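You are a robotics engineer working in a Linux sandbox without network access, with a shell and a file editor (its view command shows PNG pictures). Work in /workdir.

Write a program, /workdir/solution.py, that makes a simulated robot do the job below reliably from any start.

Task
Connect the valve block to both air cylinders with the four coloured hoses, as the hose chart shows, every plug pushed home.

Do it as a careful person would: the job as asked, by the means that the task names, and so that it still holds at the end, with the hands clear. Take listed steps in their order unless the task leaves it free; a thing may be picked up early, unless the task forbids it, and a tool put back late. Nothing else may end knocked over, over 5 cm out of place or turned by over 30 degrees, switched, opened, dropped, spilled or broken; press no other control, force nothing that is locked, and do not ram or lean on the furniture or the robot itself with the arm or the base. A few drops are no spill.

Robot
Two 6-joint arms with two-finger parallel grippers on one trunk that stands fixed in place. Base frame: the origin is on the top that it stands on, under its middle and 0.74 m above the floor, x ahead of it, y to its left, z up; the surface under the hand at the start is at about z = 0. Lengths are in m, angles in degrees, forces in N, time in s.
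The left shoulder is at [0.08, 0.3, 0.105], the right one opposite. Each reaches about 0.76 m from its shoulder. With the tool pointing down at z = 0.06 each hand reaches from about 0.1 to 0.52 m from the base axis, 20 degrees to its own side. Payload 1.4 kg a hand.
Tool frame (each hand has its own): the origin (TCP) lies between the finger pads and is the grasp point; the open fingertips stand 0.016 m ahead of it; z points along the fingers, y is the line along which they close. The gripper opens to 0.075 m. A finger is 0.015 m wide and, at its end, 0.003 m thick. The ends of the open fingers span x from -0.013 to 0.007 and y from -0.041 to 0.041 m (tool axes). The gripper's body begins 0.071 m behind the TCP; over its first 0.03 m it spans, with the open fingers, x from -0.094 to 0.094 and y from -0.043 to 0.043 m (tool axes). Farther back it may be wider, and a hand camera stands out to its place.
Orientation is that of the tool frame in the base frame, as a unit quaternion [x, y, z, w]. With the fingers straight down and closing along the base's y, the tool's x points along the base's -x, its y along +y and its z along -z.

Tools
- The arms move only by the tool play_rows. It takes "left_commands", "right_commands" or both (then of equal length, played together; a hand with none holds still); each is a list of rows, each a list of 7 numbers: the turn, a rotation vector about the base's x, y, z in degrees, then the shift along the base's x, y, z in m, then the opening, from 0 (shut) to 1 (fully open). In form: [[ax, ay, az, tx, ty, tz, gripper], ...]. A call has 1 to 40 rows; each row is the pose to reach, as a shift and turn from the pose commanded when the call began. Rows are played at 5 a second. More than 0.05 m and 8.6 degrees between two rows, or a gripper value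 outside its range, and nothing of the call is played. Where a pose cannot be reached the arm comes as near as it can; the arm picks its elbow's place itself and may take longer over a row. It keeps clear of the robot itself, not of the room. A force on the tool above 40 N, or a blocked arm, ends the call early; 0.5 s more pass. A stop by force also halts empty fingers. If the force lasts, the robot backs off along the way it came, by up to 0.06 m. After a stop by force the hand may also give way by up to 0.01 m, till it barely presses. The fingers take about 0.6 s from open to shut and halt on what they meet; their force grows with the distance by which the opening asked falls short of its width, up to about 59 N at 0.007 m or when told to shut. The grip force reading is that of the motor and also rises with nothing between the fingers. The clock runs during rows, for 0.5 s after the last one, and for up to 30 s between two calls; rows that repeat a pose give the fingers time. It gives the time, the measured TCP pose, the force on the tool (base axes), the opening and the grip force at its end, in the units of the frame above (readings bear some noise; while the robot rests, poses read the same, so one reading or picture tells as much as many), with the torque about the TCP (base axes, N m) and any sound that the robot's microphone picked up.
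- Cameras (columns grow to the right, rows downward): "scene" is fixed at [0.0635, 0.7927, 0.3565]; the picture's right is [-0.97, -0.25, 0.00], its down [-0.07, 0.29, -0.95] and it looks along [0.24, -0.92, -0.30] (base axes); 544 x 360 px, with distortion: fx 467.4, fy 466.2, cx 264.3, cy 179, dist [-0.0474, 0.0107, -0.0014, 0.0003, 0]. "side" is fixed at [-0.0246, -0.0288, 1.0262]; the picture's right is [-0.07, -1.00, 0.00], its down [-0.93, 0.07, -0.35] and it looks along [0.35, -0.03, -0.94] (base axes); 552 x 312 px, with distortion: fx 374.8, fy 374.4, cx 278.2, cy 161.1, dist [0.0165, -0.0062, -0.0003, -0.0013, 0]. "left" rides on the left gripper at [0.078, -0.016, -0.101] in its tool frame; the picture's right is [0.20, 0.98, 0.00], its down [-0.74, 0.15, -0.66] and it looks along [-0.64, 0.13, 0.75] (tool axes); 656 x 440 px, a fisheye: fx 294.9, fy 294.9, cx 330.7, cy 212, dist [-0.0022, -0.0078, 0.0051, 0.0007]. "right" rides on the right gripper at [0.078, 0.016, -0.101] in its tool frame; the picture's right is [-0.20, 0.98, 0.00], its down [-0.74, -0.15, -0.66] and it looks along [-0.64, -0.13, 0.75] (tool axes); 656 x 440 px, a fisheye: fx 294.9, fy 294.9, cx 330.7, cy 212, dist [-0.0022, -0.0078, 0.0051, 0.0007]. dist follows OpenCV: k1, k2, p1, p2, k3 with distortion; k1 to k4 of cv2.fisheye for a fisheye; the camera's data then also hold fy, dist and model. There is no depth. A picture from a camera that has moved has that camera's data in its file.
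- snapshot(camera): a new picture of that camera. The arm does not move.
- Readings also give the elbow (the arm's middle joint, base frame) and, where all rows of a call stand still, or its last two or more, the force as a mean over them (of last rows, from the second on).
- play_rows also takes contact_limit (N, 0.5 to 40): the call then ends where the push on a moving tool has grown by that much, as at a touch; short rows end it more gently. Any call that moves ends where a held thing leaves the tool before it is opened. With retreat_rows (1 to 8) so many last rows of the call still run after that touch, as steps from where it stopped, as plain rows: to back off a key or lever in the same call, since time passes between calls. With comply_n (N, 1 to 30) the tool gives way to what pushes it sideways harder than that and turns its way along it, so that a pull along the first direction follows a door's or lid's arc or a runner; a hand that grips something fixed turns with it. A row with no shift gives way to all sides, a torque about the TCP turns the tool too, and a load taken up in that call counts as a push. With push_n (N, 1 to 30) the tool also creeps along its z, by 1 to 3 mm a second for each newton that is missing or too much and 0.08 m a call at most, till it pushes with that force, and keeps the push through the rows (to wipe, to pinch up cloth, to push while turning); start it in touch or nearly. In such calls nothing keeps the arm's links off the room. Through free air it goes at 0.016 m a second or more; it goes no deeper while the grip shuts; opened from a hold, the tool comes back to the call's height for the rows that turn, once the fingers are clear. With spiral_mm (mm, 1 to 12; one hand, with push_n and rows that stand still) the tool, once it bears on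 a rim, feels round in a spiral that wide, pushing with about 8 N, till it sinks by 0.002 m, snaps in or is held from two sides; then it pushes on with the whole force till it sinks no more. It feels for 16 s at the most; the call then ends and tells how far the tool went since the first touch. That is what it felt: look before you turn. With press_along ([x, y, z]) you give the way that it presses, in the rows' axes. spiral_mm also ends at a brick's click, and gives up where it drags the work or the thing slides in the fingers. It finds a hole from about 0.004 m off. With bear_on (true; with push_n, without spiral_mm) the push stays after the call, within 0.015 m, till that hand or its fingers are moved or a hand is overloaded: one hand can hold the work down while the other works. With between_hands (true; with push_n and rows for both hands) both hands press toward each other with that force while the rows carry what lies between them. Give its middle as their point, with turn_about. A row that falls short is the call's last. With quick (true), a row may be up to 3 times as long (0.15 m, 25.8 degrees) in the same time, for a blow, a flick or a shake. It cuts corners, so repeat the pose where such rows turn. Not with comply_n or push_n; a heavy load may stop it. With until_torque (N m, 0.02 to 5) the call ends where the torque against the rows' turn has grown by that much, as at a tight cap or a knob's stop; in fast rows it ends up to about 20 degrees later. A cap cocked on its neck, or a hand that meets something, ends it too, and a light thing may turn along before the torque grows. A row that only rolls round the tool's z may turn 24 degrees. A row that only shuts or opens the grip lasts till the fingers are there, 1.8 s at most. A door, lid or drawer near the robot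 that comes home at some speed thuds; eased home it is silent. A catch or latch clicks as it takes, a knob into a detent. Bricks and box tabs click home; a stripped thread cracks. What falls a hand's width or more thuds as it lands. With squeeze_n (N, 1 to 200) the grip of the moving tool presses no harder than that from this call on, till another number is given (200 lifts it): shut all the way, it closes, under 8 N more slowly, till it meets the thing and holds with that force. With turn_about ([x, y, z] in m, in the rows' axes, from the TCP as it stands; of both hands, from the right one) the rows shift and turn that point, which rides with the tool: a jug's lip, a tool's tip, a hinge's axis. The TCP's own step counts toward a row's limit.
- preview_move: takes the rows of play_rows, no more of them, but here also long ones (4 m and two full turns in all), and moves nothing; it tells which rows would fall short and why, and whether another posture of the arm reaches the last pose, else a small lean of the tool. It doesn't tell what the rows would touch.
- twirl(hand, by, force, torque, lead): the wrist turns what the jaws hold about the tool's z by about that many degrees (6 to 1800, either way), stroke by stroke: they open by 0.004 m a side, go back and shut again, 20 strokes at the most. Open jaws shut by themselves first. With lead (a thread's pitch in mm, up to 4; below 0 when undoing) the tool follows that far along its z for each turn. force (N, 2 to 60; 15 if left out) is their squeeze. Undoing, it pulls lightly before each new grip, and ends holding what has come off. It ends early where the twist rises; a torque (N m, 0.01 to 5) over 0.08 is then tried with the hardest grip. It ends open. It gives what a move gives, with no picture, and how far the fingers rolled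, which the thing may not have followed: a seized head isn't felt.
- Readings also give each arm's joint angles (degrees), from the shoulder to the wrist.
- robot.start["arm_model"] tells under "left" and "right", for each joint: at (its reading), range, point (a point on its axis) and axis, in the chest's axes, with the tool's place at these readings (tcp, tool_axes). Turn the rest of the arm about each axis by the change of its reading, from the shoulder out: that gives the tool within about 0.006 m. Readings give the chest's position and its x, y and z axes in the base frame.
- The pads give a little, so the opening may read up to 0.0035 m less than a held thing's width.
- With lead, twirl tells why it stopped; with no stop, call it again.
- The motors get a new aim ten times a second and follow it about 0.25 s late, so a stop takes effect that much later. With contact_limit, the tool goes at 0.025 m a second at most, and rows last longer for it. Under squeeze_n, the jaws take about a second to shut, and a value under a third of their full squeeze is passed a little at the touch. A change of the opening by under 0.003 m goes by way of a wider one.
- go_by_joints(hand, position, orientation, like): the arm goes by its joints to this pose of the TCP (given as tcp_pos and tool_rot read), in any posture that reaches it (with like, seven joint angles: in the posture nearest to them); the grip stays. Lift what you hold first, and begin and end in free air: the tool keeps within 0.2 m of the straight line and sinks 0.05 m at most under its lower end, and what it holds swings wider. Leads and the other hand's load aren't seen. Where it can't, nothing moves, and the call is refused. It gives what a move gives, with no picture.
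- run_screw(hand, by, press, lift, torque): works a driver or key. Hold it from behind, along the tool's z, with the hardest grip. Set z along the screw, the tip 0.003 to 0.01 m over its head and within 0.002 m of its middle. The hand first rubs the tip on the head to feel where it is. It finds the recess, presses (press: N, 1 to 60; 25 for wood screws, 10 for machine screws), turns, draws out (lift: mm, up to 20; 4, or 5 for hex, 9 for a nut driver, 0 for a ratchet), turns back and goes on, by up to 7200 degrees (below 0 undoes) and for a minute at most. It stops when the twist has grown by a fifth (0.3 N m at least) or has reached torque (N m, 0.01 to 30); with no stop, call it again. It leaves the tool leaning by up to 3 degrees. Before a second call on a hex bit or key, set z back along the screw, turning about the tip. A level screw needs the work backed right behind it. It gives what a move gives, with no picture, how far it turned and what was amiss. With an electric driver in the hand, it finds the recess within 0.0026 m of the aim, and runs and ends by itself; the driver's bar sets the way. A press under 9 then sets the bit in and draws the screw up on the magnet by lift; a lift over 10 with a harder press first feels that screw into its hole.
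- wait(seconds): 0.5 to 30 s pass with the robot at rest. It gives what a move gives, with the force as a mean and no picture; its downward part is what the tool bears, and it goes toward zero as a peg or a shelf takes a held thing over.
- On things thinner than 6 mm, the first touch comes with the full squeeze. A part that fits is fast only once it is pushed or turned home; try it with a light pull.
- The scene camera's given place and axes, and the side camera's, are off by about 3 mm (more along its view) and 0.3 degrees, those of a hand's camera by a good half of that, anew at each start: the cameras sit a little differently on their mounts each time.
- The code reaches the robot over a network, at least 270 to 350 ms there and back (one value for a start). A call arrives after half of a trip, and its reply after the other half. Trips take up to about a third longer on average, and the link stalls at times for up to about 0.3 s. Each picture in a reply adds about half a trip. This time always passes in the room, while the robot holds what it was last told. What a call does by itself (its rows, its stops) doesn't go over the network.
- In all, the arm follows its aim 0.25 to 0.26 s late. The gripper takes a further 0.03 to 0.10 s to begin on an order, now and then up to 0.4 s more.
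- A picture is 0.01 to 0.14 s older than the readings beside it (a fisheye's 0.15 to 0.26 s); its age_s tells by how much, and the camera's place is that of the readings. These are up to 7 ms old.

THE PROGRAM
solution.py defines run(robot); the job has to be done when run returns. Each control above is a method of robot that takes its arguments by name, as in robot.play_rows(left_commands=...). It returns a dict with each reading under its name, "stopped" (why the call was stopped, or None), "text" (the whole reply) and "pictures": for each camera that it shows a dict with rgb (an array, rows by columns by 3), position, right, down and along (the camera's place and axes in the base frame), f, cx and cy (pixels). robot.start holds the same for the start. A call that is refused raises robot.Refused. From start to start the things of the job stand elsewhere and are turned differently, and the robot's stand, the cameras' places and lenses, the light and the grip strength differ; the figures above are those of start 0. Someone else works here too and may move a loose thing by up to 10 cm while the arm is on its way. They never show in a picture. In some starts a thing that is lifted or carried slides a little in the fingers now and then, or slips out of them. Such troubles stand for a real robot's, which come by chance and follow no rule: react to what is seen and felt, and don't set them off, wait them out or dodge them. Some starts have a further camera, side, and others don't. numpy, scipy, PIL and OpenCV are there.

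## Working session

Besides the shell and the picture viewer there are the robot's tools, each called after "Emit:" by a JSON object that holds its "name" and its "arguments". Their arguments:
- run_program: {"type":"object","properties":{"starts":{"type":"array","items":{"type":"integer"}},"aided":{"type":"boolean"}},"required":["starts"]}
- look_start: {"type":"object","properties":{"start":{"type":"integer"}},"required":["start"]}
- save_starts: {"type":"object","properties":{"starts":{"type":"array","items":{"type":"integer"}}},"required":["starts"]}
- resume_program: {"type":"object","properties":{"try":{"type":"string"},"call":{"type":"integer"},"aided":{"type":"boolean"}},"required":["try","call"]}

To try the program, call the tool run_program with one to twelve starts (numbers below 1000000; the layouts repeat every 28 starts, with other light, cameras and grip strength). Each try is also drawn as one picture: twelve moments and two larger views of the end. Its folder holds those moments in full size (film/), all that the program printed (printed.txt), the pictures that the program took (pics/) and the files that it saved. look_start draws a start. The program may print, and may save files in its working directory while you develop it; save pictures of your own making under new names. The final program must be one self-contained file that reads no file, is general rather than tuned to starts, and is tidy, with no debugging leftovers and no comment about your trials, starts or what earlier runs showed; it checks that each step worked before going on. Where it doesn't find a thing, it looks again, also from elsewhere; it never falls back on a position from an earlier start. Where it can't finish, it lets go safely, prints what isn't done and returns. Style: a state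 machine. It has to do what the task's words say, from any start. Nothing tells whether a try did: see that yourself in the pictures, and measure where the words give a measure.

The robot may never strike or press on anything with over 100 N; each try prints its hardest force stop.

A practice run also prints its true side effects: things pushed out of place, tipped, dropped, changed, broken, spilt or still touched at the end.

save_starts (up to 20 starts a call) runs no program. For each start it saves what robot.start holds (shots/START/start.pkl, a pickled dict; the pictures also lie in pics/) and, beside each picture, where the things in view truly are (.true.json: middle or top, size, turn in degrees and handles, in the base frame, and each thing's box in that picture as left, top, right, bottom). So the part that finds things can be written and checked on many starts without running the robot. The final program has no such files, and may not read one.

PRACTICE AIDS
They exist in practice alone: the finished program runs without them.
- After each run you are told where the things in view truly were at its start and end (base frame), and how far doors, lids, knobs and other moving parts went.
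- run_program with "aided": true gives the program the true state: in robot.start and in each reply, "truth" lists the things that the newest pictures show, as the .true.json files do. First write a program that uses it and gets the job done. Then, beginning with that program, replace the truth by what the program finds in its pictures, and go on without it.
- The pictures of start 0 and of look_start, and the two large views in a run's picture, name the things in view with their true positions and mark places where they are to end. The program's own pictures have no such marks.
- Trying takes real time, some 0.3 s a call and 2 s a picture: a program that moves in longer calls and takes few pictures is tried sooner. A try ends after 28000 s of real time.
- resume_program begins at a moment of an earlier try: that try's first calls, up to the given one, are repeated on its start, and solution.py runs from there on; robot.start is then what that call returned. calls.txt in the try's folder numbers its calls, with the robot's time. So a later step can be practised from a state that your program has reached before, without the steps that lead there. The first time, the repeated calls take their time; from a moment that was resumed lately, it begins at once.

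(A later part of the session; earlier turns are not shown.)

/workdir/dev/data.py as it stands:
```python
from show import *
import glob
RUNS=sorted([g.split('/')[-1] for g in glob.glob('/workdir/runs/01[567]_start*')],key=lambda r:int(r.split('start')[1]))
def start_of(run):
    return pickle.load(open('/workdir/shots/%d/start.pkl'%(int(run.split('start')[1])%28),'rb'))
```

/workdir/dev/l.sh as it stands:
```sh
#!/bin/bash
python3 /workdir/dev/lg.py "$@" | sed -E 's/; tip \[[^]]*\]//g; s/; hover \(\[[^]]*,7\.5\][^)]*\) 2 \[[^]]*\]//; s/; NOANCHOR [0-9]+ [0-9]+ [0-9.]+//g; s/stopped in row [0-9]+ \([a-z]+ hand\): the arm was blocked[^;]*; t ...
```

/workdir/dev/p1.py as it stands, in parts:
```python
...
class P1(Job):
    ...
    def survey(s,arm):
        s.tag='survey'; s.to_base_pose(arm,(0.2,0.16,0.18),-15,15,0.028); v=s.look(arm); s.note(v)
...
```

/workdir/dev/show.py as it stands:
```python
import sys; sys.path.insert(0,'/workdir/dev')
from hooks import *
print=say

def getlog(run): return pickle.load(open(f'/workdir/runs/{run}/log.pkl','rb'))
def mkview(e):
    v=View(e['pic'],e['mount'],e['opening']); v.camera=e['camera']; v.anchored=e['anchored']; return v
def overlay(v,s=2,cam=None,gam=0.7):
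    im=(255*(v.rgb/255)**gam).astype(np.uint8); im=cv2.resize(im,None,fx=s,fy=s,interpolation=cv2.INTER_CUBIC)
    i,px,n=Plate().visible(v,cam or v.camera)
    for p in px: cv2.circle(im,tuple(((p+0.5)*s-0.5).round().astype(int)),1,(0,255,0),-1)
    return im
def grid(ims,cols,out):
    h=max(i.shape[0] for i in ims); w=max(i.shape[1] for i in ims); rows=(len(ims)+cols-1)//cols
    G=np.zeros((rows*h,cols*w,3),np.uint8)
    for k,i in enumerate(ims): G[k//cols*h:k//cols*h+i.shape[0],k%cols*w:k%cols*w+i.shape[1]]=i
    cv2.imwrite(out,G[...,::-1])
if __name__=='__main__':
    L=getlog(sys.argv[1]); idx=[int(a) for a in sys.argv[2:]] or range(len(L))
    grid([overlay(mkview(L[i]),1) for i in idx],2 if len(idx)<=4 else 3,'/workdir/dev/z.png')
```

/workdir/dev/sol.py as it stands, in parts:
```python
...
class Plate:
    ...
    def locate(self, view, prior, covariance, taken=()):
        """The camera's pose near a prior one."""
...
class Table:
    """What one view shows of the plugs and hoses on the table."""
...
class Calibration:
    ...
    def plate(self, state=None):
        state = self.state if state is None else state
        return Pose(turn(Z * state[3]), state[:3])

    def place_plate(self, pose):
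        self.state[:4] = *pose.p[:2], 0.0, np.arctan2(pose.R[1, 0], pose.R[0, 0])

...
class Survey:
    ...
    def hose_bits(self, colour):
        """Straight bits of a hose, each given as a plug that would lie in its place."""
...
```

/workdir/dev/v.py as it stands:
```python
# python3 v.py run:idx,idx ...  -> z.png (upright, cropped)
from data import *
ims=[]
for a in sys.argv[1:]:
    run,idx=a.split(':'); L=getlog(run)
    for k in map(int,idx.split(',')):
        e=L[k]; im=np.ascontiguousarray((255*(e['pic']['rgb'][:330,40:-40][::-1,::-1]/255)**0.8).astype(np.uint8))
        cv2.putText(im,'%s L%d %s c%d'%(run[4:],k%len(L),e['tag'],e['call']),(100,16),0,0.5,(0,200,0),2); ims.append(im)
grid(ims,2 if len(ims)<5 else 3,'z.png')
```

Emit:
{"name": "run_program", "arguments": {"starts": [2116,2106,2111,2103,2112,2124,2122,2126,2115,2117,2105,2123], "aided": true}}

```text
start 2116: the program ran to its end; ended at 1436 s after 556 calls; force stops 0; side effects: none; picture: runs/038_start2116/film.png
truly, at the start (base frame, m): yellow air hose middle [0.245, 0.204, 0.003]; yellow hose plug middle [0.336, 0.27, 0.008], turned -75.0 degrees; yellow hose plug middle [0.357, 0.192, 0.008], turned -75.0 degrees; blue air hose middle [0.23, -0.063, 0.003]; blue hose plug middle [0.34, -0.037, 0.008], turned -97.0 degrees; blue hose plug middle [0.33, -0.116, 0.008], turned -97.0 degrees; black air hose middle [0.19, -0.107, 0.004]; black hose plug middle [0.299, -0.079, 0.007], turned -97.0 degrees; black hose plug middle [0.291, -0.159, 0.007], turned -96.0 degrees; red air hose middle [0.249, -0.246, 0.003]; red hose plug middle [0.354, -0.205, 0.008], turned -90.0 degrees; red hose plug middle [0.355, -0.285, 0.008], turned -90.0 degrees; small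 yellow cylinder middle [0.31, 0.335, 0.035], turned -83.0 degrees; small yellow cylinder middle [0.385, 0.425, 0.035], turned -88.0 degrees; small yellow cylinder middle [0.29, 0.425, 0.035], turned -93.0 degrees; small yellow cylinder middle [0.215, 0.335, 0.035], turned -96.0 degrees
truly, at the end (base frame, m): yellow air hose middle [0.305, -0.16, 0.021]; yellow hose plug middle [0.397, -0.058, 0.036], turned -90.0 degrees; yellow hose plug middle [0.398, -0.265, 0.036], turned -90.0 degrees; blue air hose middle [0.318, 0.059, 0.018]; blue hose plug middle [0.398, 0.185, 0.036], turned -90.0 degrees; blue hose plug middle [0.398, -0.022, 0.036], turned -90.0 degrees; black air hose middle [0.312, -0.098, 0.021]; black hose plug middle [0.398, -0.094, 0.036], turned -90.0 degrees; black hose plug middle [0.398, -0.185, 0.036], turned -90.0 degrees; red air hose middle [0.295, 0.06, 0.019]; red hose plug middle [0.398, 0.105, 0.036], turned -90.0 degrees; red hose plug middle [0.398, 0.014, 0.036], turned -90.0 degrees; small yellow cylinder middle [0.215, 0.335, 0.035], turned -96.0 degrees; small yellow cylinder middle [0.195, 0.425, 0.035], turned -86.0 degrees; small yellow cylinder middle [0.31, 0.335, 0.035], turned -83.0 degrees; small yellow cylinder middle [0.29, 0.425, 0.035], turned -93.0 degrees
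1234ABCD 20

start 2106: the program did not end by itself; ended at 874 s after 354 calls; force stops 0; side effects: none; picture: runs/038_start2106/film.png
truly, at the start (base frame, m): yellow air hose middle [0.243, 0.146, 0.003]; yellow hose plug middle [0.357, 0.159, 0.008], turned -104.0 degrees; yellow hose plug middle [0.333, 0.082, 0.008], turned -102.0 degrees; blue air hose middle [0.219, 0.08, 0.004]; blue hose plug middle [0.325, 0.119, 0.007], turned -90.0 degrees; blue hose plug middle [0.325, 0.039, 0.007], turned -90.0 degrees; black air hose middle [0.242, -0.035, 0.003]; black hose plug middle [0.354, -0.04, 0.008], turned -113.0 degrees; black hose plug middle [0.323, -0.113, 0.008], turned -113.0 degrees; red air hose middle [0.233, -0.225, 0.003]; red hose plug middle [0.327, -0.163, 0.008], turned -77.0 degrees; red hose plug middle [0.345, -0.241, 0.008], turned -77.0 degrees; small yellow cylinder middle [0.31, 0.385, 0.035], turned -83.0 degrees; small yellow cylinder middle [0.385, 0.475, 0.035], turned -88.0 degrees; small yellow cylinder middle [0.215, 0.385, 0.035], turned -96.0 degrees; small yellow cylinder middle [0.29, 0.475, 0.035], turned -93.0 degrees
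truly, at the end (base frame, m): yellow air hose middle [0.098, 0.187, 0.003]; yellow hose plug middle [0.229, 0.195, 0.008], turned -97.0 degrees; yellow hose plug middle [0.164, 0.118, 0.008], turned -100.0 degrees; blue air hose middle [0.307, 0.131, 0.018]; blue hose plug middle [0.398, 0.235, 0.036], turned -90.0 degrees; blue hose plug middle [0.398, 0.028, 0.036], turned -90.0 degrees; black air hose middle [0.294, -0.091, 0.018]; black hose plug middle [0.398, -0.044, 0.036], turned -90.0 degrees; black hose plug middle [0.398, -0.135, 0.036], turned -91.0 degrees; red air hose middle [0.229, 0.169, 0.016]; red hose plug middle [0.398, 0.155, 0.036], turned -90.0 degrees; red hose plug middle [0.094, 0.074, 0.008], turned 138.0 degrees; small yellow cylinder middle [0.215, 0.385, 0.035], turned -96.0 degrees; small yellow cylinder middle [0.31, 0.385, 0.035], turned -83.0 degrees; small yellow cylinder middle [0.195, 0.475, 0.035], turned -86.0 degrees; small yellow cylinder middle [0.29, 0.475, 0.035], turned -93.0 degrees

start 2111: the program ran to its end; ended at 1390 s after 514 calls; force stops 0; side effects: none; picture: runs/038_start2111/film.png
truly, at the start (base frame, m): yellow air hose middle [0.245, 0.266, 0.003]; yellow hose plug middle [0.357, 0.279, 0.008], turned -104.0 degrees; yellow hose plug middle [0.337, 0.202, 0.008], turned -104.0 degrees; blue air hose middle [0.187, 0.062, 0.005]; blue hose plug middle [0.293, 0.102, 0.007], turned -90.0 degrees; blue hose plug middle [0.293, 0.022, 0.007], turned -91.0 degrees; black air hose middle [0.262, 0.018, 0.003]; black hose plug middle [0.368, 0.056, 0.008], turned -91.0 degrees; black hose plug middle [0.367, -0.024, 0.008], turned -91.0 degrees; red air hose middle [0.244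, -0.116, 0.003]; red hose plug middle [0.347, -0.069, 0.008], turned -87.0 degrees; red hose plug middle [0.352, -0.149, 0.008], turned -87.0 degrees; small yellow cylinder middle [0.31, 0.385, 0.035], turned -83.0 degrees; small yellow cylinder middle [0.385, 0.475, 0.035], turned -88.0 degrees; small yellow cylinder middle [0.215, 0.385, 0.035], turned -96.0 degrees; small yellow cylinder middle [0.29, 0.475, 0.035], turned -93.0 degrees
truly, at the end (base frame, m): yellow air hose middle [0.336, -0.123, 0.029]; yellow hose plug middle [0.398, -0.008, 0.036], turned -89.0 degrees; yellow hose plug middle [0.398, -0.215, 0.036], turned -90.0 degrees; blue air hose middle [0.307, 0.132, 0.018]; blue hose plug middle [0.398, 0.235, 0.036], turned -90.0 degrees; blue hose plug middle [0.398, 0.028, 0.036], turned -90.0 degrees; black air hose middle [0.295, -0.09, 0.017]; black hose plug middle [0.398, -0.044, 0.036], turned -90.0 degrees; black hose plug middle [0.398, -0.135, 0.036], turned -90.0 degrees; red air hose middle [0.295, 0.11, 0.018]; red hose plug middle [0.398, 0.155, 0.036], turned -90.0 degrees; red hose plug middle [0.398, 0.064, 0.036], turned -90.0 degrees; small yellow cylinder middle [0.215, 0.385, 0.035], turned -96.0 degrees; small yellow cylinder middle [0.31, 0.385, 0.035], turned -83.0 degrees; small yellow cylinder middle [0.195, 0.475, 0.035], turned -86.0 degrees; small yellow cylinder middle [0.29, 0.475, 0.035], turned -93.0 degrees
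1234ABCD 14

start 2103: the program ran to its end; ended at 996 s after 418 calls; force stops 0; side effects: none; picture: runs/038_start2103/film.png
truly, at the start (base frame, m): yellow air hose middle [0.176, 0.265, 0.003]; yellow hose plug middle [0.289, 0.273, 0.008], turned -107.0 degrees; yellow hose plug middle [0.266, 0.197, 0.008], turned -107.0 degrees; blue air hose middle [0.199, 0.099, 0.003]; blue hose plug middle [0.308, 0.121, 0.008], turned -99.0 degrees; blue hose plug middle [0.297, 0.034, 0.008], turned -104.0 degrees; black air hose middle [0.252, 0.021, 0.004]; black hose plug middle [0.362, 0.039, 0.007], turned -105.0 degrees; black hose plug middle [0.348, -0.041, 0.007], turned -100.0 degrees; red air hose middle [0.226, -0.27, 0.003]; red hose plug middle [0.306, -0.191, 0.008], turned -66.0 degrees; red hose plug middle [0.338, -0.264, 0.008], turned -66.0 degrees; small yellow cylinder middle [0.31, 0.385, 0.035], turned -83.0 degrees; small yellow cylinder middle [0.385, 0.475, 0.035], turned -88.0 degrees; small yellow cylinder middle [0.215, 0.385, 0.035], turned -96.0 degrees; small yellow cylinder middle [0.29, 0.475, 0.035], turned -93.0 degrees
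truly, at the end (base frame, m): yellow air hose middle [0.307, -0.111, 0.023]; yellow hose plug middle [0.398, -0.008, 0.036], turned -90.0 degrees; yellow hose plug middle [0.398, -0.215, 0.036], turned -90.0 degrees; blue air hose middle [0.307, 0.132, 0.018]; blue hose plug middle [0.398, 0.235, 0.036], turned -90.0 degrees; blue hose plug middle [0.398, 0.028, 0.036], turned -90.0 degrees; black air hose middle [0.295, -0.09, 0.017]; black hose plug middle [0.398, -0.044, 0.036], turned -90.0 degrees; black hose plug middle [0.398, -0.135, 0.036], turned -90.0 degrees; red air hose middle [0.295, 0.109, 0.018]; red hose plug middle [0.398, 0.155, 0.036], turned -90.0 degrees; red hose plug middle [0.398, 0.064, 0.036], turned -90.0 degrees; small yellow cylinder middle [0.215, 0.385, 0.035], turned -96.0 degrees; small yellow cylinder middle [0.31, 0.385, 0.035], turned -83.0 degrees; small yellow cylinder middle [0.195, 0.475, 0.035], turned -86.0 degrees; small yellow cylinder middle [0.29, 0.475, 0.035], turned -93.0 degrees
1234ABCD 14

start 2112: the program ran to its end; ended at 964 s after 428 calls; force stops 0; side effects: none; picture: runs/038_start2112/film.png
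truly, at the start (base frame, m): yellow air hose middle [0.173, 0.234, 0.003]; yellow hose plug middle [0.233, 0.329, 0.008], turned -53.0 degrees; yellow hose plug middle [0.281, 0.265, 0.008], turned -53.0 degrees; blue air hose middle [0.238, 0.114, 0.003]; blue hose plug middle [0.308, 0.203, 0.008], turned -61.0 degrees; blue hose plug middle [0.348, 0.134, 0.008], turned -57.0 degrees; black air hose middle [0.23, 0.079, 0.005]; black hose plug middle [0.345, 0.07, 0.008], turned -115.0 degrees; black hose plug middle [0.307, 0.001, 0.007], turned -110.0 degrees; red air hose middle [0.222, -0.116, 0.003]; red hose plug middle [0.334, -0.104, 0.008], turned -105.0 degrees; red hose plug middle [0.314, -0.181, 0.008], turned -105.0 degrees; hose chart middle [0.564, 0.188, 0.133], turned -90.0 degrees; small yellow cylinder middle [0.31, 0.485, 0.035], turned -83.0 degrees; small yellow cylinder middle [0.215, 0.485, 0.035], turned -96.0 degrees; small yellow cylinder middle [0.385, 0.575, 0.035], turned -88.0 degrees
truly, at the end (base frame, m): yellow air hose middle [0.305, -0.011, 0.022]; yellow hose plug middle [0.398, 0.092, 0.036], turned -90.0 degrees; yellow hose plug middle [0.398, -0.115, 0.036], turned -90.0 degrees; blue air hose middle [0.306, 0.232, 0.018]; blue hose plug middle [0.398, 0.335, 0.036], turned -90.0 degrees; blue hose plug middle [0.398, 0.128, 0.036], turned -90.0 degrees; black air hose middle [0.295, 0.009, 0.018]; black hose plug middle [0.398, 0.056, 0.036], turned -90.0 degrees; black hose plug middle [0.398, -0.035, 0.036], turned -90.0 degrees; red air hose middle [0.295, 0.217, 0.018]; red hose plug middle [0.398, 0.255, 0.036], turned -90.0 degrees; red hose plug middle [0.398, 0.164, 0.036], turned -91.0 degrees; small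 yellow cylinder middle [0.215, 0.485, 0.035], turned -96.0 degrees; small yellow cylinder middle [0.31, 0.485, 0.035], turned -83.0 degrees; small yellow cylinder middle [0.195, 0.575, 0.035], turned -86.0 degrees; small yellow cylinder middle [0.29, 0.575, 0.035], turned -93.0 degrees
1234ABCD 13

start 2124: the program ran to its end; ended at 1485 s after 538 calls; force stops 0; side effects: none; picture: runs/038_start2124/film.png
truly, at the start (base frame, m): yellow air hose middle [0.183, 0.246, 0.003]; yellow hose plug middle [0.296, 0.252, 0.008], turned -108.0 degrees; yellow hose plug middle [0.271, 0.176, 0.008], turned -108.0 degrees; blue air hose middle [0.244, -0.01, 0.004]; blue hose plug middle [0.347, 0.013, 0.008], turned -92.0 degrees; blue hose plug middle [0.345, -0.067, 0.008], turned -92.0 degrees; black air hose middle [0.182, 0.051, 0.003]; black hose plug middle [0.286, 0.094, 0.008], turned -88.0 degrees; black hose plug middle [0.289, 0.014, 0.008], turned -89.0 degrees; red air hose middle [0.175, -0.158, 0.003]; red hose plug middle [0.287, -0.168, 0.008], turned -116.0 degrees; red hose plug middle [0.252, -0.24, 0.008], turned -116.0 degrees; small yellow cylinder middle [0.31, 0.385, 0.035], turned -83.0 degrees; small yellow cylinder middle [0.385, 0.475, 0.035], turned -88.0 degrees; small yellow cylinder middle [0.215, 0.385, 0.035], turned -96.0 degrees; small yellow cylinder middle [0.29, 0.475, 0.035], turned -93.0 degrees
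truly, at the end (base frame, m): yellow air hose middle [0.306, -0.107, 0.022]; yellow hose plug middle [0.398, -0.008, 0.036], turned -90.0 degrees; yellow hose plug middle [0.397, -0.215, 0.036], turned -90.0 degrees; blue air hose middle [0.31, 0.14, 0.02]; blue hose plug middle [0.398, 0.235, 0.036], turned -90.0 degrees; blue hose plug middle [0.398, 0.028, 0.036], turned -90.0 degrees; black air hose middle [0.295, -0.089, 0.018]; black hose plug middle [0.398, -0.044, 0.036], turned -90.0 degrees; black hose plug middle [0.398, -0.135, 0.036], turned -90.0 degrees; red air hose middle [0.295, 0.11, 0.018]; red hose plug middle [0.398, 0.155, 0.036], turned -89.0 degrees; red hose plug middle [0.398, 0.064, 0.036], turned -90.0 degrees; small yellow cylinder middle [0.215, 0.385, 0.035], turned -96.0 degrees; small yellow cylinder middle [0.31, 0.385, 0.035], turned -83.0 degrees; small yellow cylinder middle [0.195, 0.475, 0.035], turned -86.0 degrees; small yellow cylinder middle [0.29, 0.475, 0.035], turned -93.0 degrees
1234ABCD 19

start 2122: the program ran to its end; ended at 1058 s after 442 calls; force stops 0; side effects: none; picture: runs/038_start2122/film.png
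truly, at the start (base frame, m): yellow air hose middle [0.187, 0.197, 0.003]; yellow hose plug middle [0.299, 0.187, 0.008], turned -116.0 degrees; yellow hose plug middle [0.264, 0.115, 0.008], turned -116.0 degrees; blue air hose middle [0.247, -0.083, 0.005]; blue hose plug middle [0.367, -0.083, 0.007], turned -109.0 degrees; blue hose plug middle [0.32, -0.168, 0.007], turned -115.0 degrees; black air hose middle [0.216, -0.164, 0.003]; black hose plug middle [0.32, -0.116, 0.008], turned -88.0 degrees; black hose plug middle [0.323, -0.203, 0.008], turned -89.0 degrees; red air hose middle [0.244, -0.384, 0.003]; red hose plug middle [0.335, -0.317, 0.008], turned -74.0 degrees; red hose plug middle [0.356, -0.394, 0.008], turned -74.0 degrees; small yellow cylinder middle [0.385, 0.375, 0.035], turned -88.0 degrees; small yellow cylinder middle [0.31, 0.285, 0.035], turned -83.0 degrees; small yellow cylinder middle [0.29, 0.375, 0.035], turned -93.0 degrees; small yellow cylinder middle [0.215, 0.285, 0.035], turned -96.0 degrees
truly, at the end (base frame, m): yellow air hose middle [0.307, -0.211, 0.017]; yellow hose plug middle [0.398, -0.108, 0.036], turned -90.0 degrees; yellow hose plug middle [0.398, -0.315, 0.036], turned -90.0 degrees; blue air hose middle [0.307, 0.036, 0.018]; blue hose plug middle [0.398, 0.135, 0.036], turned -90.0 degrees; blue hose plug middle [0.397, -0.072, 0.036], turned -91.0 degrees; black air hose middle [0.294, -0.189, 0.018]; black hose plug middle [0.398, -0.144, 0.036], turned -90.0 degrees; black hose plug middle [0.398, -0.235, 0.036], turned -90.0 degrees; red air hose middle [0.295, 0.01, 0.018]; red hose plug middle [0.398, 0.055, 0.036], turned -90.0 degrees; red hose plug middle [0.398, -0.036, 0.036], turned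 -90.0 degrees; small yellow cylinder middle [0.195, 0.375, 0.035], turned -86.0 degrees; small yellow cylinder middle [0.29, 0.375, 0.035], turned -93.0 degrees; small yellow cylinder middle [0.215, 0.285, 0.035], turned -96.0 degrees; small yellow cylinder middle [0.31, 0.285, 0.035], turned -83.0 degrees
1234ABCD 15

start 2126: the program ran to its end; ended at 1039 s after 415 calls; force stops 0; side effects: none; picture: runs/038_start2126/film.png
truly, at the start (base frame, m): yellow air hose middle [0.193, 0.24, 0.003]; yellow hose plug middle [0.302, 0.269, 0.008], turned -96.0 degrees; yellow hose plug middle [0.294, 0.19, 0.008], turned -96.0 degrees; blue air hose middle [0.166, 0.024, 0.004]; blue hose plug middle [0.279, 0.023, 0.007], turned -111.0 degrees; blue hose plug middle [0.251, -0.051, 0.007], turned -112.0 degrees; black air hose middle [0.198, -0.025, 0.003]; black hose plug middle [0.311, -0.037, 0.008], turned -117.0 degrees; black hose plug middle [0.275, -0.108, 0.008], turned -117.0 degrees; red air hose middle [0.198, -0.263, 0.003]; red hose plug middle [0.267, -0.175, 0.008], turned -59.0 degrees; red hose plug middle [0.308, -0.243, 0.008], turned -59.0 degrees; small yellow cylinder middle [0.31, 0.385, 0.035], turned -83.0 degrees; small yellow cylinder middle [0.385, 0.475, 0.035], turned -88.0 degrees; small yellow cylinder middle [0.215, 0.385, 0.035], turned -96.0 degrees; small yellow cylinder middle [0.29, 0.475, 0.035], turned -93.0 degrees
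truly, at the end (base frame, m): yellow air hose middle [0.306, -0.111, 0.021]; yellow hose plug middle [0.398, -0.008, 0.036], turned -90.0 degrees; yellow hose plug middle [0.398, -0.215, 0.036], turned -90.0 degrees; blue air hose middle [0.307, 0.132, 0.018]; blue hose plug middle [0.398, 0.235, 0.036], turned -90.0 degrees; blue hose plug middle [0.398, 0.028, 0.036], turned -90.0 degrees; black air hose middle [0.294, -0.091, 0.018]; black hose plug middle [0.398, -0.044, 0.036], turned -90.0 degrees; black hose plug middle [0.398, -0.135, 0.036], turned -90.0 degrees; red air hose middle [0.295, 0.111, 0.018]; red hose plug middle [0.398, 0.155, 0.036], turned -90.0 degrees; red hose plug middle [0.398, 0.064, 0.036], turned -90.0 degrees; small yellow cylinder middle [0.215, 0.385, 0.035], turned -96.0 degrees; small yellow cylinder middle [0.31, 0.385, 0.035], turned -83.0 degrees; small yellow cylinder middle [0.195, 0.475, 0.035], turned -86.0 degrees; small yellow cylinder middle [0.29, 0.475, 0.035], turned -93.0 degrees
1234ABCD 14

start 2115: the program ran to its end; ended at 1016 s after 423 calls; force stops 0; side effects: none; picture: runs/038_start2115/film.png
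truly, at the start (base frame, m): yellow air hose middle [0.205, 0.226, 0.003]; yellow hose plug middle [0.317, 0.236, 0.008], turned -106.0 degrees; yellow hose plug middle [0.296, 0.159, 0.008], turned -106.0 degrees; blue air hose middle [0.199, 0.042, 0.003]; blue hose plug middle [0.29, 0.109, 0.008], turned -74.0 degrees; blue hose plug middle [0.312, 0.032, 0.008], turned -74.0 degrees; black air hose middle [0.253, -0.066, 0.003]; black hose plug middle [0.354, -0.017, 0.008], turned -85.0 degrees; black hose plug middle [0.361, -0.097, 0.008], turned -85.0 degrees; red air hose middle [0.159, -0.111, 0.004]; red hose plug middle [0.253, -0.049, 0.008], turned -78.0 degrees; red hose plug middle [0.27, -0.127, 0.008], turned -78.0 degrees; small yellow cylinder middle [0.31, 0.385, 0.035], turned -83.0 degrees; small yellow cylinder middle [0.385, 0.475, 0.035], turned -88.0 degrees; small yellow cylinder middle [0.215, 0.385, 0.035], turned -96.0 degrees; small yellow cylinder middle [0.29, 0.475, 0.035], turned -93.0 degrees
truly, at the end (base frame, m): yellow air hose middle [0.306, -0.108, 0.023]; yellow hose plug middle [0.398, -0.008, 0.036], turned -90.0 degrees; yellow hose plug middle [0.398, -0.215, 0.036], turned -90.0 degrees; blue air hose middle [0.307, 0.132, 0.018]; blue hose plug middle [0.398, 0.235, 0.036], turned -90.0 degrees; blue hose plug middle [0.398, 0.028, 0.036], turned -90.0 degrees; black air hose middle [0.295, -0.09, 0.017]; black hose plug middle [0.398, -0.044, 0.036], turned -90.0 degrees; black hose plug middle [0.398, -0.135, 0.036], turned -90.0 degrees; red air hose middle [0.295, 0.11, 0.018]; red hose plug middle [0.398, 0.155, 0.036], turned -90.0 degrees; red hose plug middle [0.398, 0.064, 0.036], turned -90.0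 degrees; small yellow cylinder middle [0.215, 0.385, 0.035], turned -96.0 degrees; small yellow cylinder middle [0.31, 0.385, 0.035], turned -83.0 degrees; small yellow cylinder middle [0.195, 0.475, 0.035], turned -86.0 degrees; small yellow cylinder middle [0.29, 0.475, 0.035], turned -93.0 degrees
1234ABCD 12

start 2117: the program ran to its end; ended at 1054 s after 449 calls; force stops 0; side effects: none; picture: runs/038_start2117/film.png
truly, at the start (base frame, m): yellow air hose middle [0.241, 0.393, 0.003]; yellow hose plug middle [0.353, 0.41, 0.008], turned -102.0 degrees; yellow hose plug middle [0.336, 0.332, 0.008], turned -102.0 degrees; blue air hose middle [0.19, 0.181, 0.003]; blue hose plug middle [0.284, 0.242, 0.008], turned -78.0 degrees; blue hose plug middle [0.301, 0.164, 0.008], turned -78.0 degrees; black air hose middle [0.244, -0.026, 0.003]; black hose plug middle [0.322, 0.054, 0.008], turned -65.0 degrees; black hose plug middle [0.356, -0.018, 0.008], turned -65.0 degrees; red air hose middle [0.163, -0.065, 0.004]; red hose plug middle [0.221, 0.032, 0.008], turned -51.0 degrees; red hose plug middle [0.27, -0.029, 0.008], turned -53.0 degrees; small yellow cylinder middle [0.31, 0.485, 0.035], turned -83.0 degrees; hose chart middle [0.579, 0.125, 0.133], turned -88.0 degrees; small yellow cylinder middle [0.215, 0.485, 0.035], turned -96.0 degrees; small yellow cylinder middle [0.385, 0.575, 0.035], turned -88.0 degrees
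truly, at the end (base frame, m): yellow air hose middle [0.305, -0.011, 0.022]; yellow hose plug middle [0.398, 0.092, 0.036], turned -90.0 degrees; yellow hose plug middle [0.398, -0.115, 0.036], turned -90.0 degrees; blue air hose middle [0.307, 0.233, 0.018]; blue hose plug middle [0.398, 0.335, 0.036], turned -90.0 degrees; blue hose plug middle [0.398, 0.128, 0.036], turned -90.0 degrees; black air hose middle [0.295, 0.01, 0.017]; black hose plug middle [0.398, 0.056, 0.036], turned -90.0 degrees; black hose plug middle [0.398, -0.035, 0.036], turned -90.0 degrees; red air hose middle [0.295, 0.21, 0.019]; red hose plug middle [0.398, 0.255, 0.036], turned -90.0 degrees; red hose plug middle [0.398, 0.164, 0.036], turned -90.0 degrees; small yellow cylinder middle [0.215, 0.485, 0.035], turned -96.0 degrees; small yellow cylinder middle [0.31, 0.485, 0.035], turned -83.0 degrees; small yellow cylinder middle [0.195, 0.575, 0.035], turned -86.0 degrees; small yellow cylinder middle [0.29, 0.575, 0.035], turned -93.0 degrees
1234ABCD 13

start 2105: the program ran to its end; ended at 1215 s after 469 calls; force stops 0; side effects: none; picture: runs/038_start2105/film.png
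truly, at the start (base frame, m): yellow air hose middle [0.241, 0.252, 0.003]; yellow hose plug middle [0.354, 0.255, 0.008], turned -109.0 degrees; yellow hose plug middle [0.327, 0.18, 0.008], turned -109.0 degrees; blue air hose middle [0.196, 0.061, 0.003]; blue hose plug middle [0.3, 0.104, 0.008], turned -88.0 degrees; blue hose plug middle [0.303, 0.024, 0.008], turned -88.0 degrees; black air hose middle [0.202, -0.074, 0.003]; black hose plug middle [0.29, -0.033, 0.008], turned -70.0 degrees; black hose plug middle [0.317, -0.108, 0.008], turned -70.0 degrees; red air hose middle [0.131, -0.13, 0.003]; red hose plug middle [0.242, -0.145, 0.008], turned -119.0 degrees; red hose plug middle [0.204, -0.215, 0.008], turned -119.0 degrees; small yellow cylinder middle [0.31, 0.385, 0.035], turned -83.0 degrees; small yellow cylinder middle [0.385, 0.475, 0.035], turned -88.0 degrees; small yellow cylinder middle [0.215, 0.385, 0.035], turned -96.0 degrees; small yellow cylinder middle [0.29, 0.475, 0.035], turned -93.0 degrees
truly, at the end (base frame, m): yellow air hose middle [0.306, -0.11, 0.022]; yellow hose plug middle [0.398, -0.008, 0.036], turned -90.0 degrees; yellow hose plug middle [0.398, -0.215, 0.036], turned -90.0 degrees; blue air hose middle [0.307, 0.131, 0.018]; blue hose plug middle [0.398, 0.235, 0.036], turned -90.0 degrees; blue hose plug middle [0.398, 0.028, 0.036], turned -90.0 degrees; black air hose middle [0.302, -0.062, 0.018]; black hose plug middle [0.398, -0.044, 0.036], turned -90.0 degrees; black hose plug middle [0.398, -0.135, 0.036], turned -90.0 degrees; red air hose middle [0.296, 0.097, 0.018]; red hose plug middle [0.398, 0.155, 0.036], turned -90.0 degrees; red hose plug middle [0.398, 0.064, 0.036], turned -90.0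 degrees; small yellow cylinder middle [0.215, 0.385, 0.035], turned -96.0 degrees; small yellow cylinder middle [0.31, 0.385, 0.035], turned -83.0 degrees; small yellow cylinder middle [0.195, 0.475, 0.035], turned -86.0 degrees; small yellow cylinder middle [0.29, 0.475, 0.035], turned -93.0 degrees
1234ABCD 15

start 2123: the program ran to its end; ended at 1214 s after 453 calls; force stops 0; side effects: none; picture: runs/038_start2123/film.png
truly, at the start (base frame, m): yellow air hose middle [0.241, 0.221, 0.003]; yellow hose plug middle [0.348, 0.256, 0.008], turned -93.0 degrees; yellow hose plug middle [0.344, 0.176, 0.008], turned -93.0 degrees; blue air hose middle [0.193, 0.056, 0.003]; blue hose plug middle [0.265, 0.143, 0.008], turned -60.0 degrees; blue hose plug middle [0.305, 0.074, 0.008], turned -60.0 degrees; black air hose middle [0.239, -0.029, 0.003]; black hose plug middle [0.35, -0.011, 0.008], turned -102.0 degrees; black hose plug middle [0.334, -0.089, 0.008], turned -102.0 degrees; red air hose middle [0.183, -0.22, 0.003]; red hose plug middle [0.27, -0.149, 0.008], turned -72.0 degrees; red hose plug middle [0.295, -0.224, 0.008], turned -71.0 degrees; small yellow cylinder middle [0.31, 0.385, 0.035], turned -83.0 degrees; small yellow cylinder middle [0.385, 0.475, 0.035], turned -88.0 degrees; small yellow cylinder middle [0.215, 0.385, 0.035], turned -96.0 degrees; small yellow cylinder middle [0.29, 0.475, 0.035], turned -93.0 degrees
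truly, at the end (base frame, m): yellow air hose middle [0.315, -0.114, 0.031]; yellow hose plug middle [0.398, -0.215, 0.036], turned 61.0 degrees; yellow hose plug middle [0.398, -0.008, 0.036], turned -90.0 degrees; blue air hose middle [0.307, 0.131, 0.018]; blue hose plug middle [0.398, 0.235, 0.036], turned -90.0 degrees; blue hose plug middle [0.398, 0.028, 0.036], turned -90.0 degrees; black air hose middle [0.295, -0.089, 0.018]; black hose plug middle [0.398, -0.044, 0.036], turned -90.0 degrees; black hose plug middle [0.398, -0.135, 0.036], turned -90.0 degrees; red air hose middle [0.294, 0.108, 0.018]; red hose plug middle [0.398, 0.155, 0.036], turned -90.0 degrees; red hose plug middle [0.397, 0.064, 0.036], turned -90.0 degrees; small yellow cylinder middle [0.215, 0.385, 0.035], turned -96.0 degrees; small yellow cylinder middle [0.31, 0.385, 0.035], turned -83.0 degrees; small yellow cylinder middle [0.195, 0.475, 0.035], turned -86.0 degrees; small yellow cylinder middle [0.29, 0.475, 0.035], turned -93.0 degrees
1234ABCD 14
```

```bash
cd /workdir/dev; cat ../runs/038_start2106/printed.txt | tail -20; ls ../runs/038_start2106; tail -5 ../runs/038_start2106/calls.txt; W=260 bash l.sh 038_start2106 038_start2123 038_start2111 038_start2124 038_start2116
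```

```text
calls.txt
dbg.txt
film
film.png
pics
printed.txt
solution.py
350 861.5 s play_rows
351 869.1 s play_rows
352 869.5 s snapshot
353 872.9 s play_rows
354 873.2 s snapshot
== 038_start2106
start
right red(-81,-173,9|0.81) 22/6/0 -> ([-140,-170],0) L5
right bla(-86,-121,-25|0.92) 22/6/0 -> C L11
right bla(-50,-47,11|0.78) 22/6/0 -> 4 L21
right yel(-78,74,-14|1.00) 22/6/0 -> ([-170,60],0) L29
left yel(-75,150,-12|0.72) 22/6/0 -> ([-170,190],0) L35
left blu(-92,111,-7|0.96) 22/6/0 -> A L41
left yel(-152,109,-1|0.93) 10/-8/0 -> ([-210,50],0) L51
left blu(-241,2,-112|1.00) 22/6/0 -> 2 L59; down [-0.6,0.2,2.1]
right red(-143,-174,20|0.95) 22/6/0 -> ([-130,30],0) L68
left red(-129,-181,-41|0.88) 22/6/0 -> ([-140,-20],0) L74
left red(-131,32,0|0.98) 22/6/0 -> B L80
left yel(-187,82,-10|0.94) 10/-8/0 -> ([-250,110],0) L90
TUG right red(-252,142,59|0.81) z17 10 -> ([-230,50],60) L104
== 038_start2123
start
left yel(-67,167,-5|0.94) 22/6/0 -> ([-160,200],0) L5
left blu(-105,60,29|0.98) 22/6/0 -> 2 L11
left blu(-139,138,53|0.97) 22/6/0 -> A L21
right red(-141,-162,20|0.94) 22/6/0 -> ([-110,-190],0) L29; down [1.4,2.1,0.2]
right bla(-75,-98,-13|0.92) 22/6/0 -> C L35
right bla(-58,-21,19|0.82) 22/6/0 -> 4 L45
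right red(-112,-190,-3|0.89) 22/6/0 -> ([-150,50],0) L53
left red(-154,-163,-46|0.98) 22/6/0 -> 1 L59; push 14 17.6 False; ## 242 558.8 BLOCKED; slipped 13.3; EXC push_home Lost; RESYNC True [ 0.1 -0.3 -0.2 -1.2 1.4 0.6]
left red(-140,73,28|0.94) 22/6/0 -> B L71
TUG left yel(-142,266,-29|0.92) z8 10 -> ([-230,0],-30) L89; hover ([-142.0,266.0,8.5] -30.00 0.84) 1 [0.0,0.0,0.0]; grip 2.2
right yel(-202,108,53|1.00) 22/6/0 -> 3 L95
left yel(-144,-55,-100|1.00) 22/6/0 -> ([-210,-150],0) L106; down [2.0,-2.5,3.3]
right yel(-206,-155,-59|0.95) 10/-8/0 -> ([-140,-230],0) L112
right yel(-136,-218,-39|0.98) 22/6/0 -> D L118
== 038_start2111
start
right bla(-40,45,-2|0.81) 22/6/0 -> ([-180,40],0) L5
left yel(-74,196,-14|0.79) 22/6/0 -> ([-140,220],0) L11
left blu(-116,9,4|0.77) 22/6/0 -> 2 L17
left blu(-106,109,31|0.92) 22/6/0 -> A L27
right bla(-163,64,34|0.94) 22/6/0 -> ([-140,20],0) L37
left red(-65,-78,1|0.83) 22/6/0 -> B L43
left red(-75,-105,-64|0.89) 22/6/0 -> 1 L53
right bla(-106,-23,16|0.97) 22/6/0 -> C L61
right bla(-132,21,56|0.83) 22/6/0 -> 4 L71; push 14 17.0 False; push 18 18.7 False; push 22 20.0 False; pull -22.9; push 14 17.2 False; rock 17.7 False; push 18 18.7 False; push 22 20.0 False; pull -23.0; push 14 17.5 False; rock 17.9 False; push 18 19.2 False
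right bla(-138,-42,54|0.92) 22/6/0 -> 4 L89
left yel(-137,224,-16|0.76) 10/-8/0 -> ([-140,0],0) L98
left yel(-130,207,38|0.97) 22/6/0 -> 3 L104
TUG left yel(-178,-56,-29|0.86) z7 10 -> ([-220,-130],-30) L124; hover ([-178.0,-56.0,7.5] -30.00 0.85) 1 [0.0,0.0,0.0]; grip 2.4
right yel(-90,-16,38|0.93) 22/6/0 -> D L131; down [5.8,6.1,4.5]; first fit 0.66 [5.7,-0.1,13.7] -0.7; held 0.77 [1.1,-0.2,-0.1,0.2,0.0,1.5]
== 038_start2124
start
right bla(-123,84,2|0.91) 22/6/0 -> ([-170,60],0) L5
left yel(-139,171,-18|0.92) 22/6/0 -> ([-200,150],0) L11; down [-0.9,-0.6,2.4]
left blu(-60,2,-7|0.82) 22/6/0 -> A L17; held 0.70 [-15.0,-2.3,-2.0,0.2,-1.3,-0.1]; bad hold True
right bla(-135,61,35|0.85) 22/6/0 -> ([-160,-10],0) L24
right bla(-150,90,15|0.92) 22/6/0 -> ([-190,100],0) L30
left blu(-133,-49,-32|0.98) 22/6/0 -> 2 L36
left blu(-133,177,42|0.91) 22/6/0 -> A L46
right bla(-167,-11,-2|0.90) 22/6/0 -> C L55
right bla(-191,82,94|0.89) 22/6/0 -> 4 L65
right red(-119,-176,-25|0.90) 22/6/0 -> ([-170,-190],0) L74
right red(-175,-192,-9|0.98) 22/6/0 -> ([-140,40],0) L80
left red(-181,-188,-54|1.00) 22/6/0 -> ([-140,-10],0) L86; down [-0.5,1.0,3.6]
left red(-144,38,1|0.92) 22/6/0 -> B L92; down [0.7,-0.2,2.5]
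left red(-128,-15,-53|0.86) 22/6/0 -> 1 L103; down [0.1,0.2,2.2]
left yel(-120,243,-17|0.92) 6/6/0 -> ([-160,200],0) L111; down [-1.2,0.1,2.4]
left yel(-242,113,-48|0.93) 10/-8/0 -> ([-210,-80],0) L117; hover ([-243.2,114.7,7.5] -49.01 1.00) 1 [0.0,0.0,0.0]; down [0.1,0.7,4.6]
right yel(-213,126,42|0.99) 22/6/0 -> 3 L122; down [0.6,-1.4,2.1]
left yel(-195,-109,-78|0.99) 22/6/0 -> ([-190,-160],0) L133; down [-0.6,-0.4,3.7]; grip 14.0
right yel(-181,-155,-56|0.91) 22/6/0 -> D L139; held 0.76 [5.0,-0.7,-0.7,0.2,0.7,0.3]
== 038_start2116
start
right red(-51,-166,-1|0.78) 22/6/0 -> ([-110,-190],0) L5
right blu(-82,-75,0|0.90) 22/6/0 -> ([-210,-60],0) L11
right blu(-202,-79,-36|0.95) 22/6/0 -> ([-230,-110],0) L17
right bla(-145,-109,-3|0.96) 22/6/0 -> C L23
right bla(-104,-18,25|0.79) 22/6/0 -> 4 L34; down [1.1,0.2,13.2]; EXC grasp Lost
right bla(-103,-18,25|0.67) 17/6/0 -> 4 L37; down [1.1,0.7,12.5]; EXC grasp Lost
right bla(-103,-18,26|0.73) 27/6/0 -> 4 L40; hover ([-111.5,-18.3,16.6] 1.61 0.52) 2 [0.2,-3.5,0.0]; down [-0.8,2.5,5.3]; grip 0.0; EXC grasp Lost
right bla(-100,-17,30|0.88) 22/10/0 -> 4 L45
left yel(-55,232,13|0.74) 10/-8/0 -> ([-110,250],0) L53
left blu(-116,1,1|0.96) 22/6/0 -> ([-140,120],0) L59
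left blu(-154,-144,-66|0.80) 22/6/0 -> 2 L65
right blu(-143,124,56|0.99) 22/6/0 -> ([-140,180],0) L75
left blu(-144,171,53|0.78) 22/6/0 -> A L81
right red(-104,-191,3|0.89) 22/6/0 -> ([-140,30],0) L89
left red(-144,24,17|0.92) 22/6/0 -> B L95
left red(-139,-86,-79|0.92) 22/6/0 -> 1 L107; port 1 0.98 12.2; first fit 0.87 [-1.5,0.1,11.5] 4.0; push 14 17.5 False; push 18 19.0 False; push 22 21.4 False
left yel(-109,250,0|0.97) 22/6/0 -> ([-160,30],0) L120
left yel(-161,30,-23|1.00) 22/6/0 -> ([-170,-60],0) L126
right yel(-185,149,46|1.00) 22/6/0 -> 3 L132; down [1.0,0.2,2.1]
right yel(-146,-105,-53|1.00) 22/6/0 -> D L143
```

```bash
cd /workdir/dev; free -m; cat /sys/fs/cgroup/memory.max /sys/fs/cgroup/memory.events /sys/fs/cgroup/memory.peak 2>&1; dmesg 2>&1 | tail -5; tail -8 ../runs/038_start2106/dbg.txt | cut -c1-200; ls ../runs/038_start2106/pics | tail -4; sed -n 23,75p ../src/b_view.py
```

```text
               total        used        free      shared  buff/cache   available
Mem:            3987         430        3299          13         542        3557
Swap:              0           0           0
cat: /sys/fs/cgroup/memory.max: No such file or directory
cat: /sys/fs/cgroup/memory.events: No such file or directory
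cat: /sys/fs/cgroup/memory.peak: No such file or directory
bash: line 275: dmesg: command not found
    look 100 r 139 0.87 [ 0.1 -0.2  0. ] [0.2 0.2 0. ]
    look 101 l 191 0.82 [-0.3 -0.1  0.1] [ 0.3 -0.4 -0.1]
    look 102 l 173 0.94 [ 0.2 -0.   0. ] [ 0.2  0.3 -0.2]
    look 103 l 156 0.98 [-0.2 -0.1  0. ] [ 0.3 -0.4 -0.1]
PLUGS C4A2B yel(-181,186,-8|0.98) yel(-247,110,-10|1.00) {('blue', 'yellow'): 1.2, ('red', 'yellow'): 3.0, ('red', 'blue'): 8.0, ('yellow', 'blue'): 1.4, ('blue', 'black'): 1.0} {'red': []}
DO TUG right red(-252,142,59|0.81) z17 10 -> ([-230.0, 50.0], 60) call 349 look 104 t 839 cpu 15.1
    look 104 r 123 0.91 [ 0.   0.1 -0.2] [-0.2  0.1 -0.2]
    look 105 r 120 0.85 [ 0.1  0.  -0. ] [ 0.1  0.1 -0.1]
402_right.json
402_right.png
404_right.json
404_right.png
class View:
    """One picture of a hand's fisheye camera, with the gripper masked out."""

    def __init__(self, picture, mount, opening):
        self.rgb = picture["rgb"].astype(np.float32)
        self.focal = np.array([picture["f"], picture.get("fy", picture["f"])], np.float32)
        self.centre = np.array([picture["cx"], picture["cy"]], np.float32)
        self.dist = [float(k) for k in picture["dist"]]
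        self.size = np.array(self.rgb.shape[1::-1])
        self.mount, self.opening = mount, opening
        self.camera = None
        self.anchored = False
        self.fingers = self.finger_mask()
        self.free = (cv2.dilate(self.fingers | self.rim_mask(), disc(5)) == 0).astype(np.float32)
        self.gradients = {}

    def pixel(self, points):
        """Pixels of points in the camera's frame."""
        radius = np.hypot(points[..., 0], points[..., 1]) + 1e-9
        angle = np.arctan2(radius, points[..., 2])
        scale = angle * self.stretch(angle) / radius
        return points[..., :2] * scale[..., None] * self.focal + self.centre

    def stretch(self, angle):
        k, square = self.dist, angle * angle
        return 1 + square * (k[0] + square * (k[1] + square * (k[2] + square * k[3])))

    def ray(self, pixels):
        flat = (np.asarray(pixels, float) - self.centre) / self.focal
        radius = np.linalg.norm(flat, axis=-1, keepdims=True) + 1e-9
        angle = radius
        for _ in range(4):
            angle = radius / self.stretch(angle)
        return np.concatenate([flat * np.sin(angle) / radius, np.cos(angle)], -1)

    def project(self, points, camera=None):
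        return self.pixel((camera or self.camera).local(points))

    def slopes(self, points, camera):
        """How the pixels of points change as the points shift: shape (n, 2, 3)."""
        here = self.project(points, camera)
        return np.stack([self.project(points + 1e-5 * e, camera) - here for e in (X, Y, Z)], -1) / 1e-5

    def camera_slopes(self, points, camera):
        """How the pixels of points change as the camera turns and shifts: shape (n, 2, 6)."""
        slopes = self.slopes(points, camera)
        return np.concatenate([np.cross(slopes, (points - camera.p)[:, None]), -slopes], -1)

    def fill_hull(self, mask, points, camera):
        pixels = self.project(points, camera).round().astype(np.int32)
        cv2.fillConvexPoly(mask, cv2.convexHull(pixels), 1)

    def finger_mask(self):
```

```bash
cd /workdir/dev; cat > t7.py <<'EOF'
from data import *
import types,resource
def rss(): return resource.getrusage(resource.RUSAGE_SELF).ru_maxrss//1024
say('import',rss())
L=getlog('038_start2111'); say('log',rss())
robot=types.SimpleNamespace(start=start_of('038_start2111'),n=0); job=Job(robot); job.chart={"red":"1B","blue":"2A","yellow":"3D","black":"4C"}; job.calibration.place_plate(L[-1]['plate']); say('job',rss())
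for e in L[112:124]:
    v=mkview(e); job.plate.locate(v,v.camera,np.eye(6)*1e-5,e['plugged']); job.survey.add(Table(v,e['plugged']))
say('tables',rss())
t=time.time(); b=job.survey.hose_bits('yellow'); say(len(b),time.time()-t,rss())
EOF
python3 t7.py; for r in 2123 2111; do grep -B1 "DO TUG" ../runs/038_start$r/dbg.txt | cut -c1-400; done; python3 v.py 038_start2123:77,78,79,80 038_start2111:110,111,112,124,125
```

```text
import 88
log 208
job 232
tables 456
23 15.088883876800537 819
    look 88 l 148 0.94 [-0.  -0.2 -0. ] [ 0.3 -0.2 -0.2]
DO TUG left yel(-142,266,-29|0.92) z8 10 -> ([-230.0, 0.0], -30) call 300 look 89 t 704 cpu 17.3
    look 123 l 157 0.96 [-0.2 -0.2  0.1] [ 0.5 -0.5  0.1]
DO TUG left yel(-178,-56,-29|0.86) z7 10 -> ([-220.0, -130.0], -30) call 445 look 124 t 1119 cpu 20.6
```

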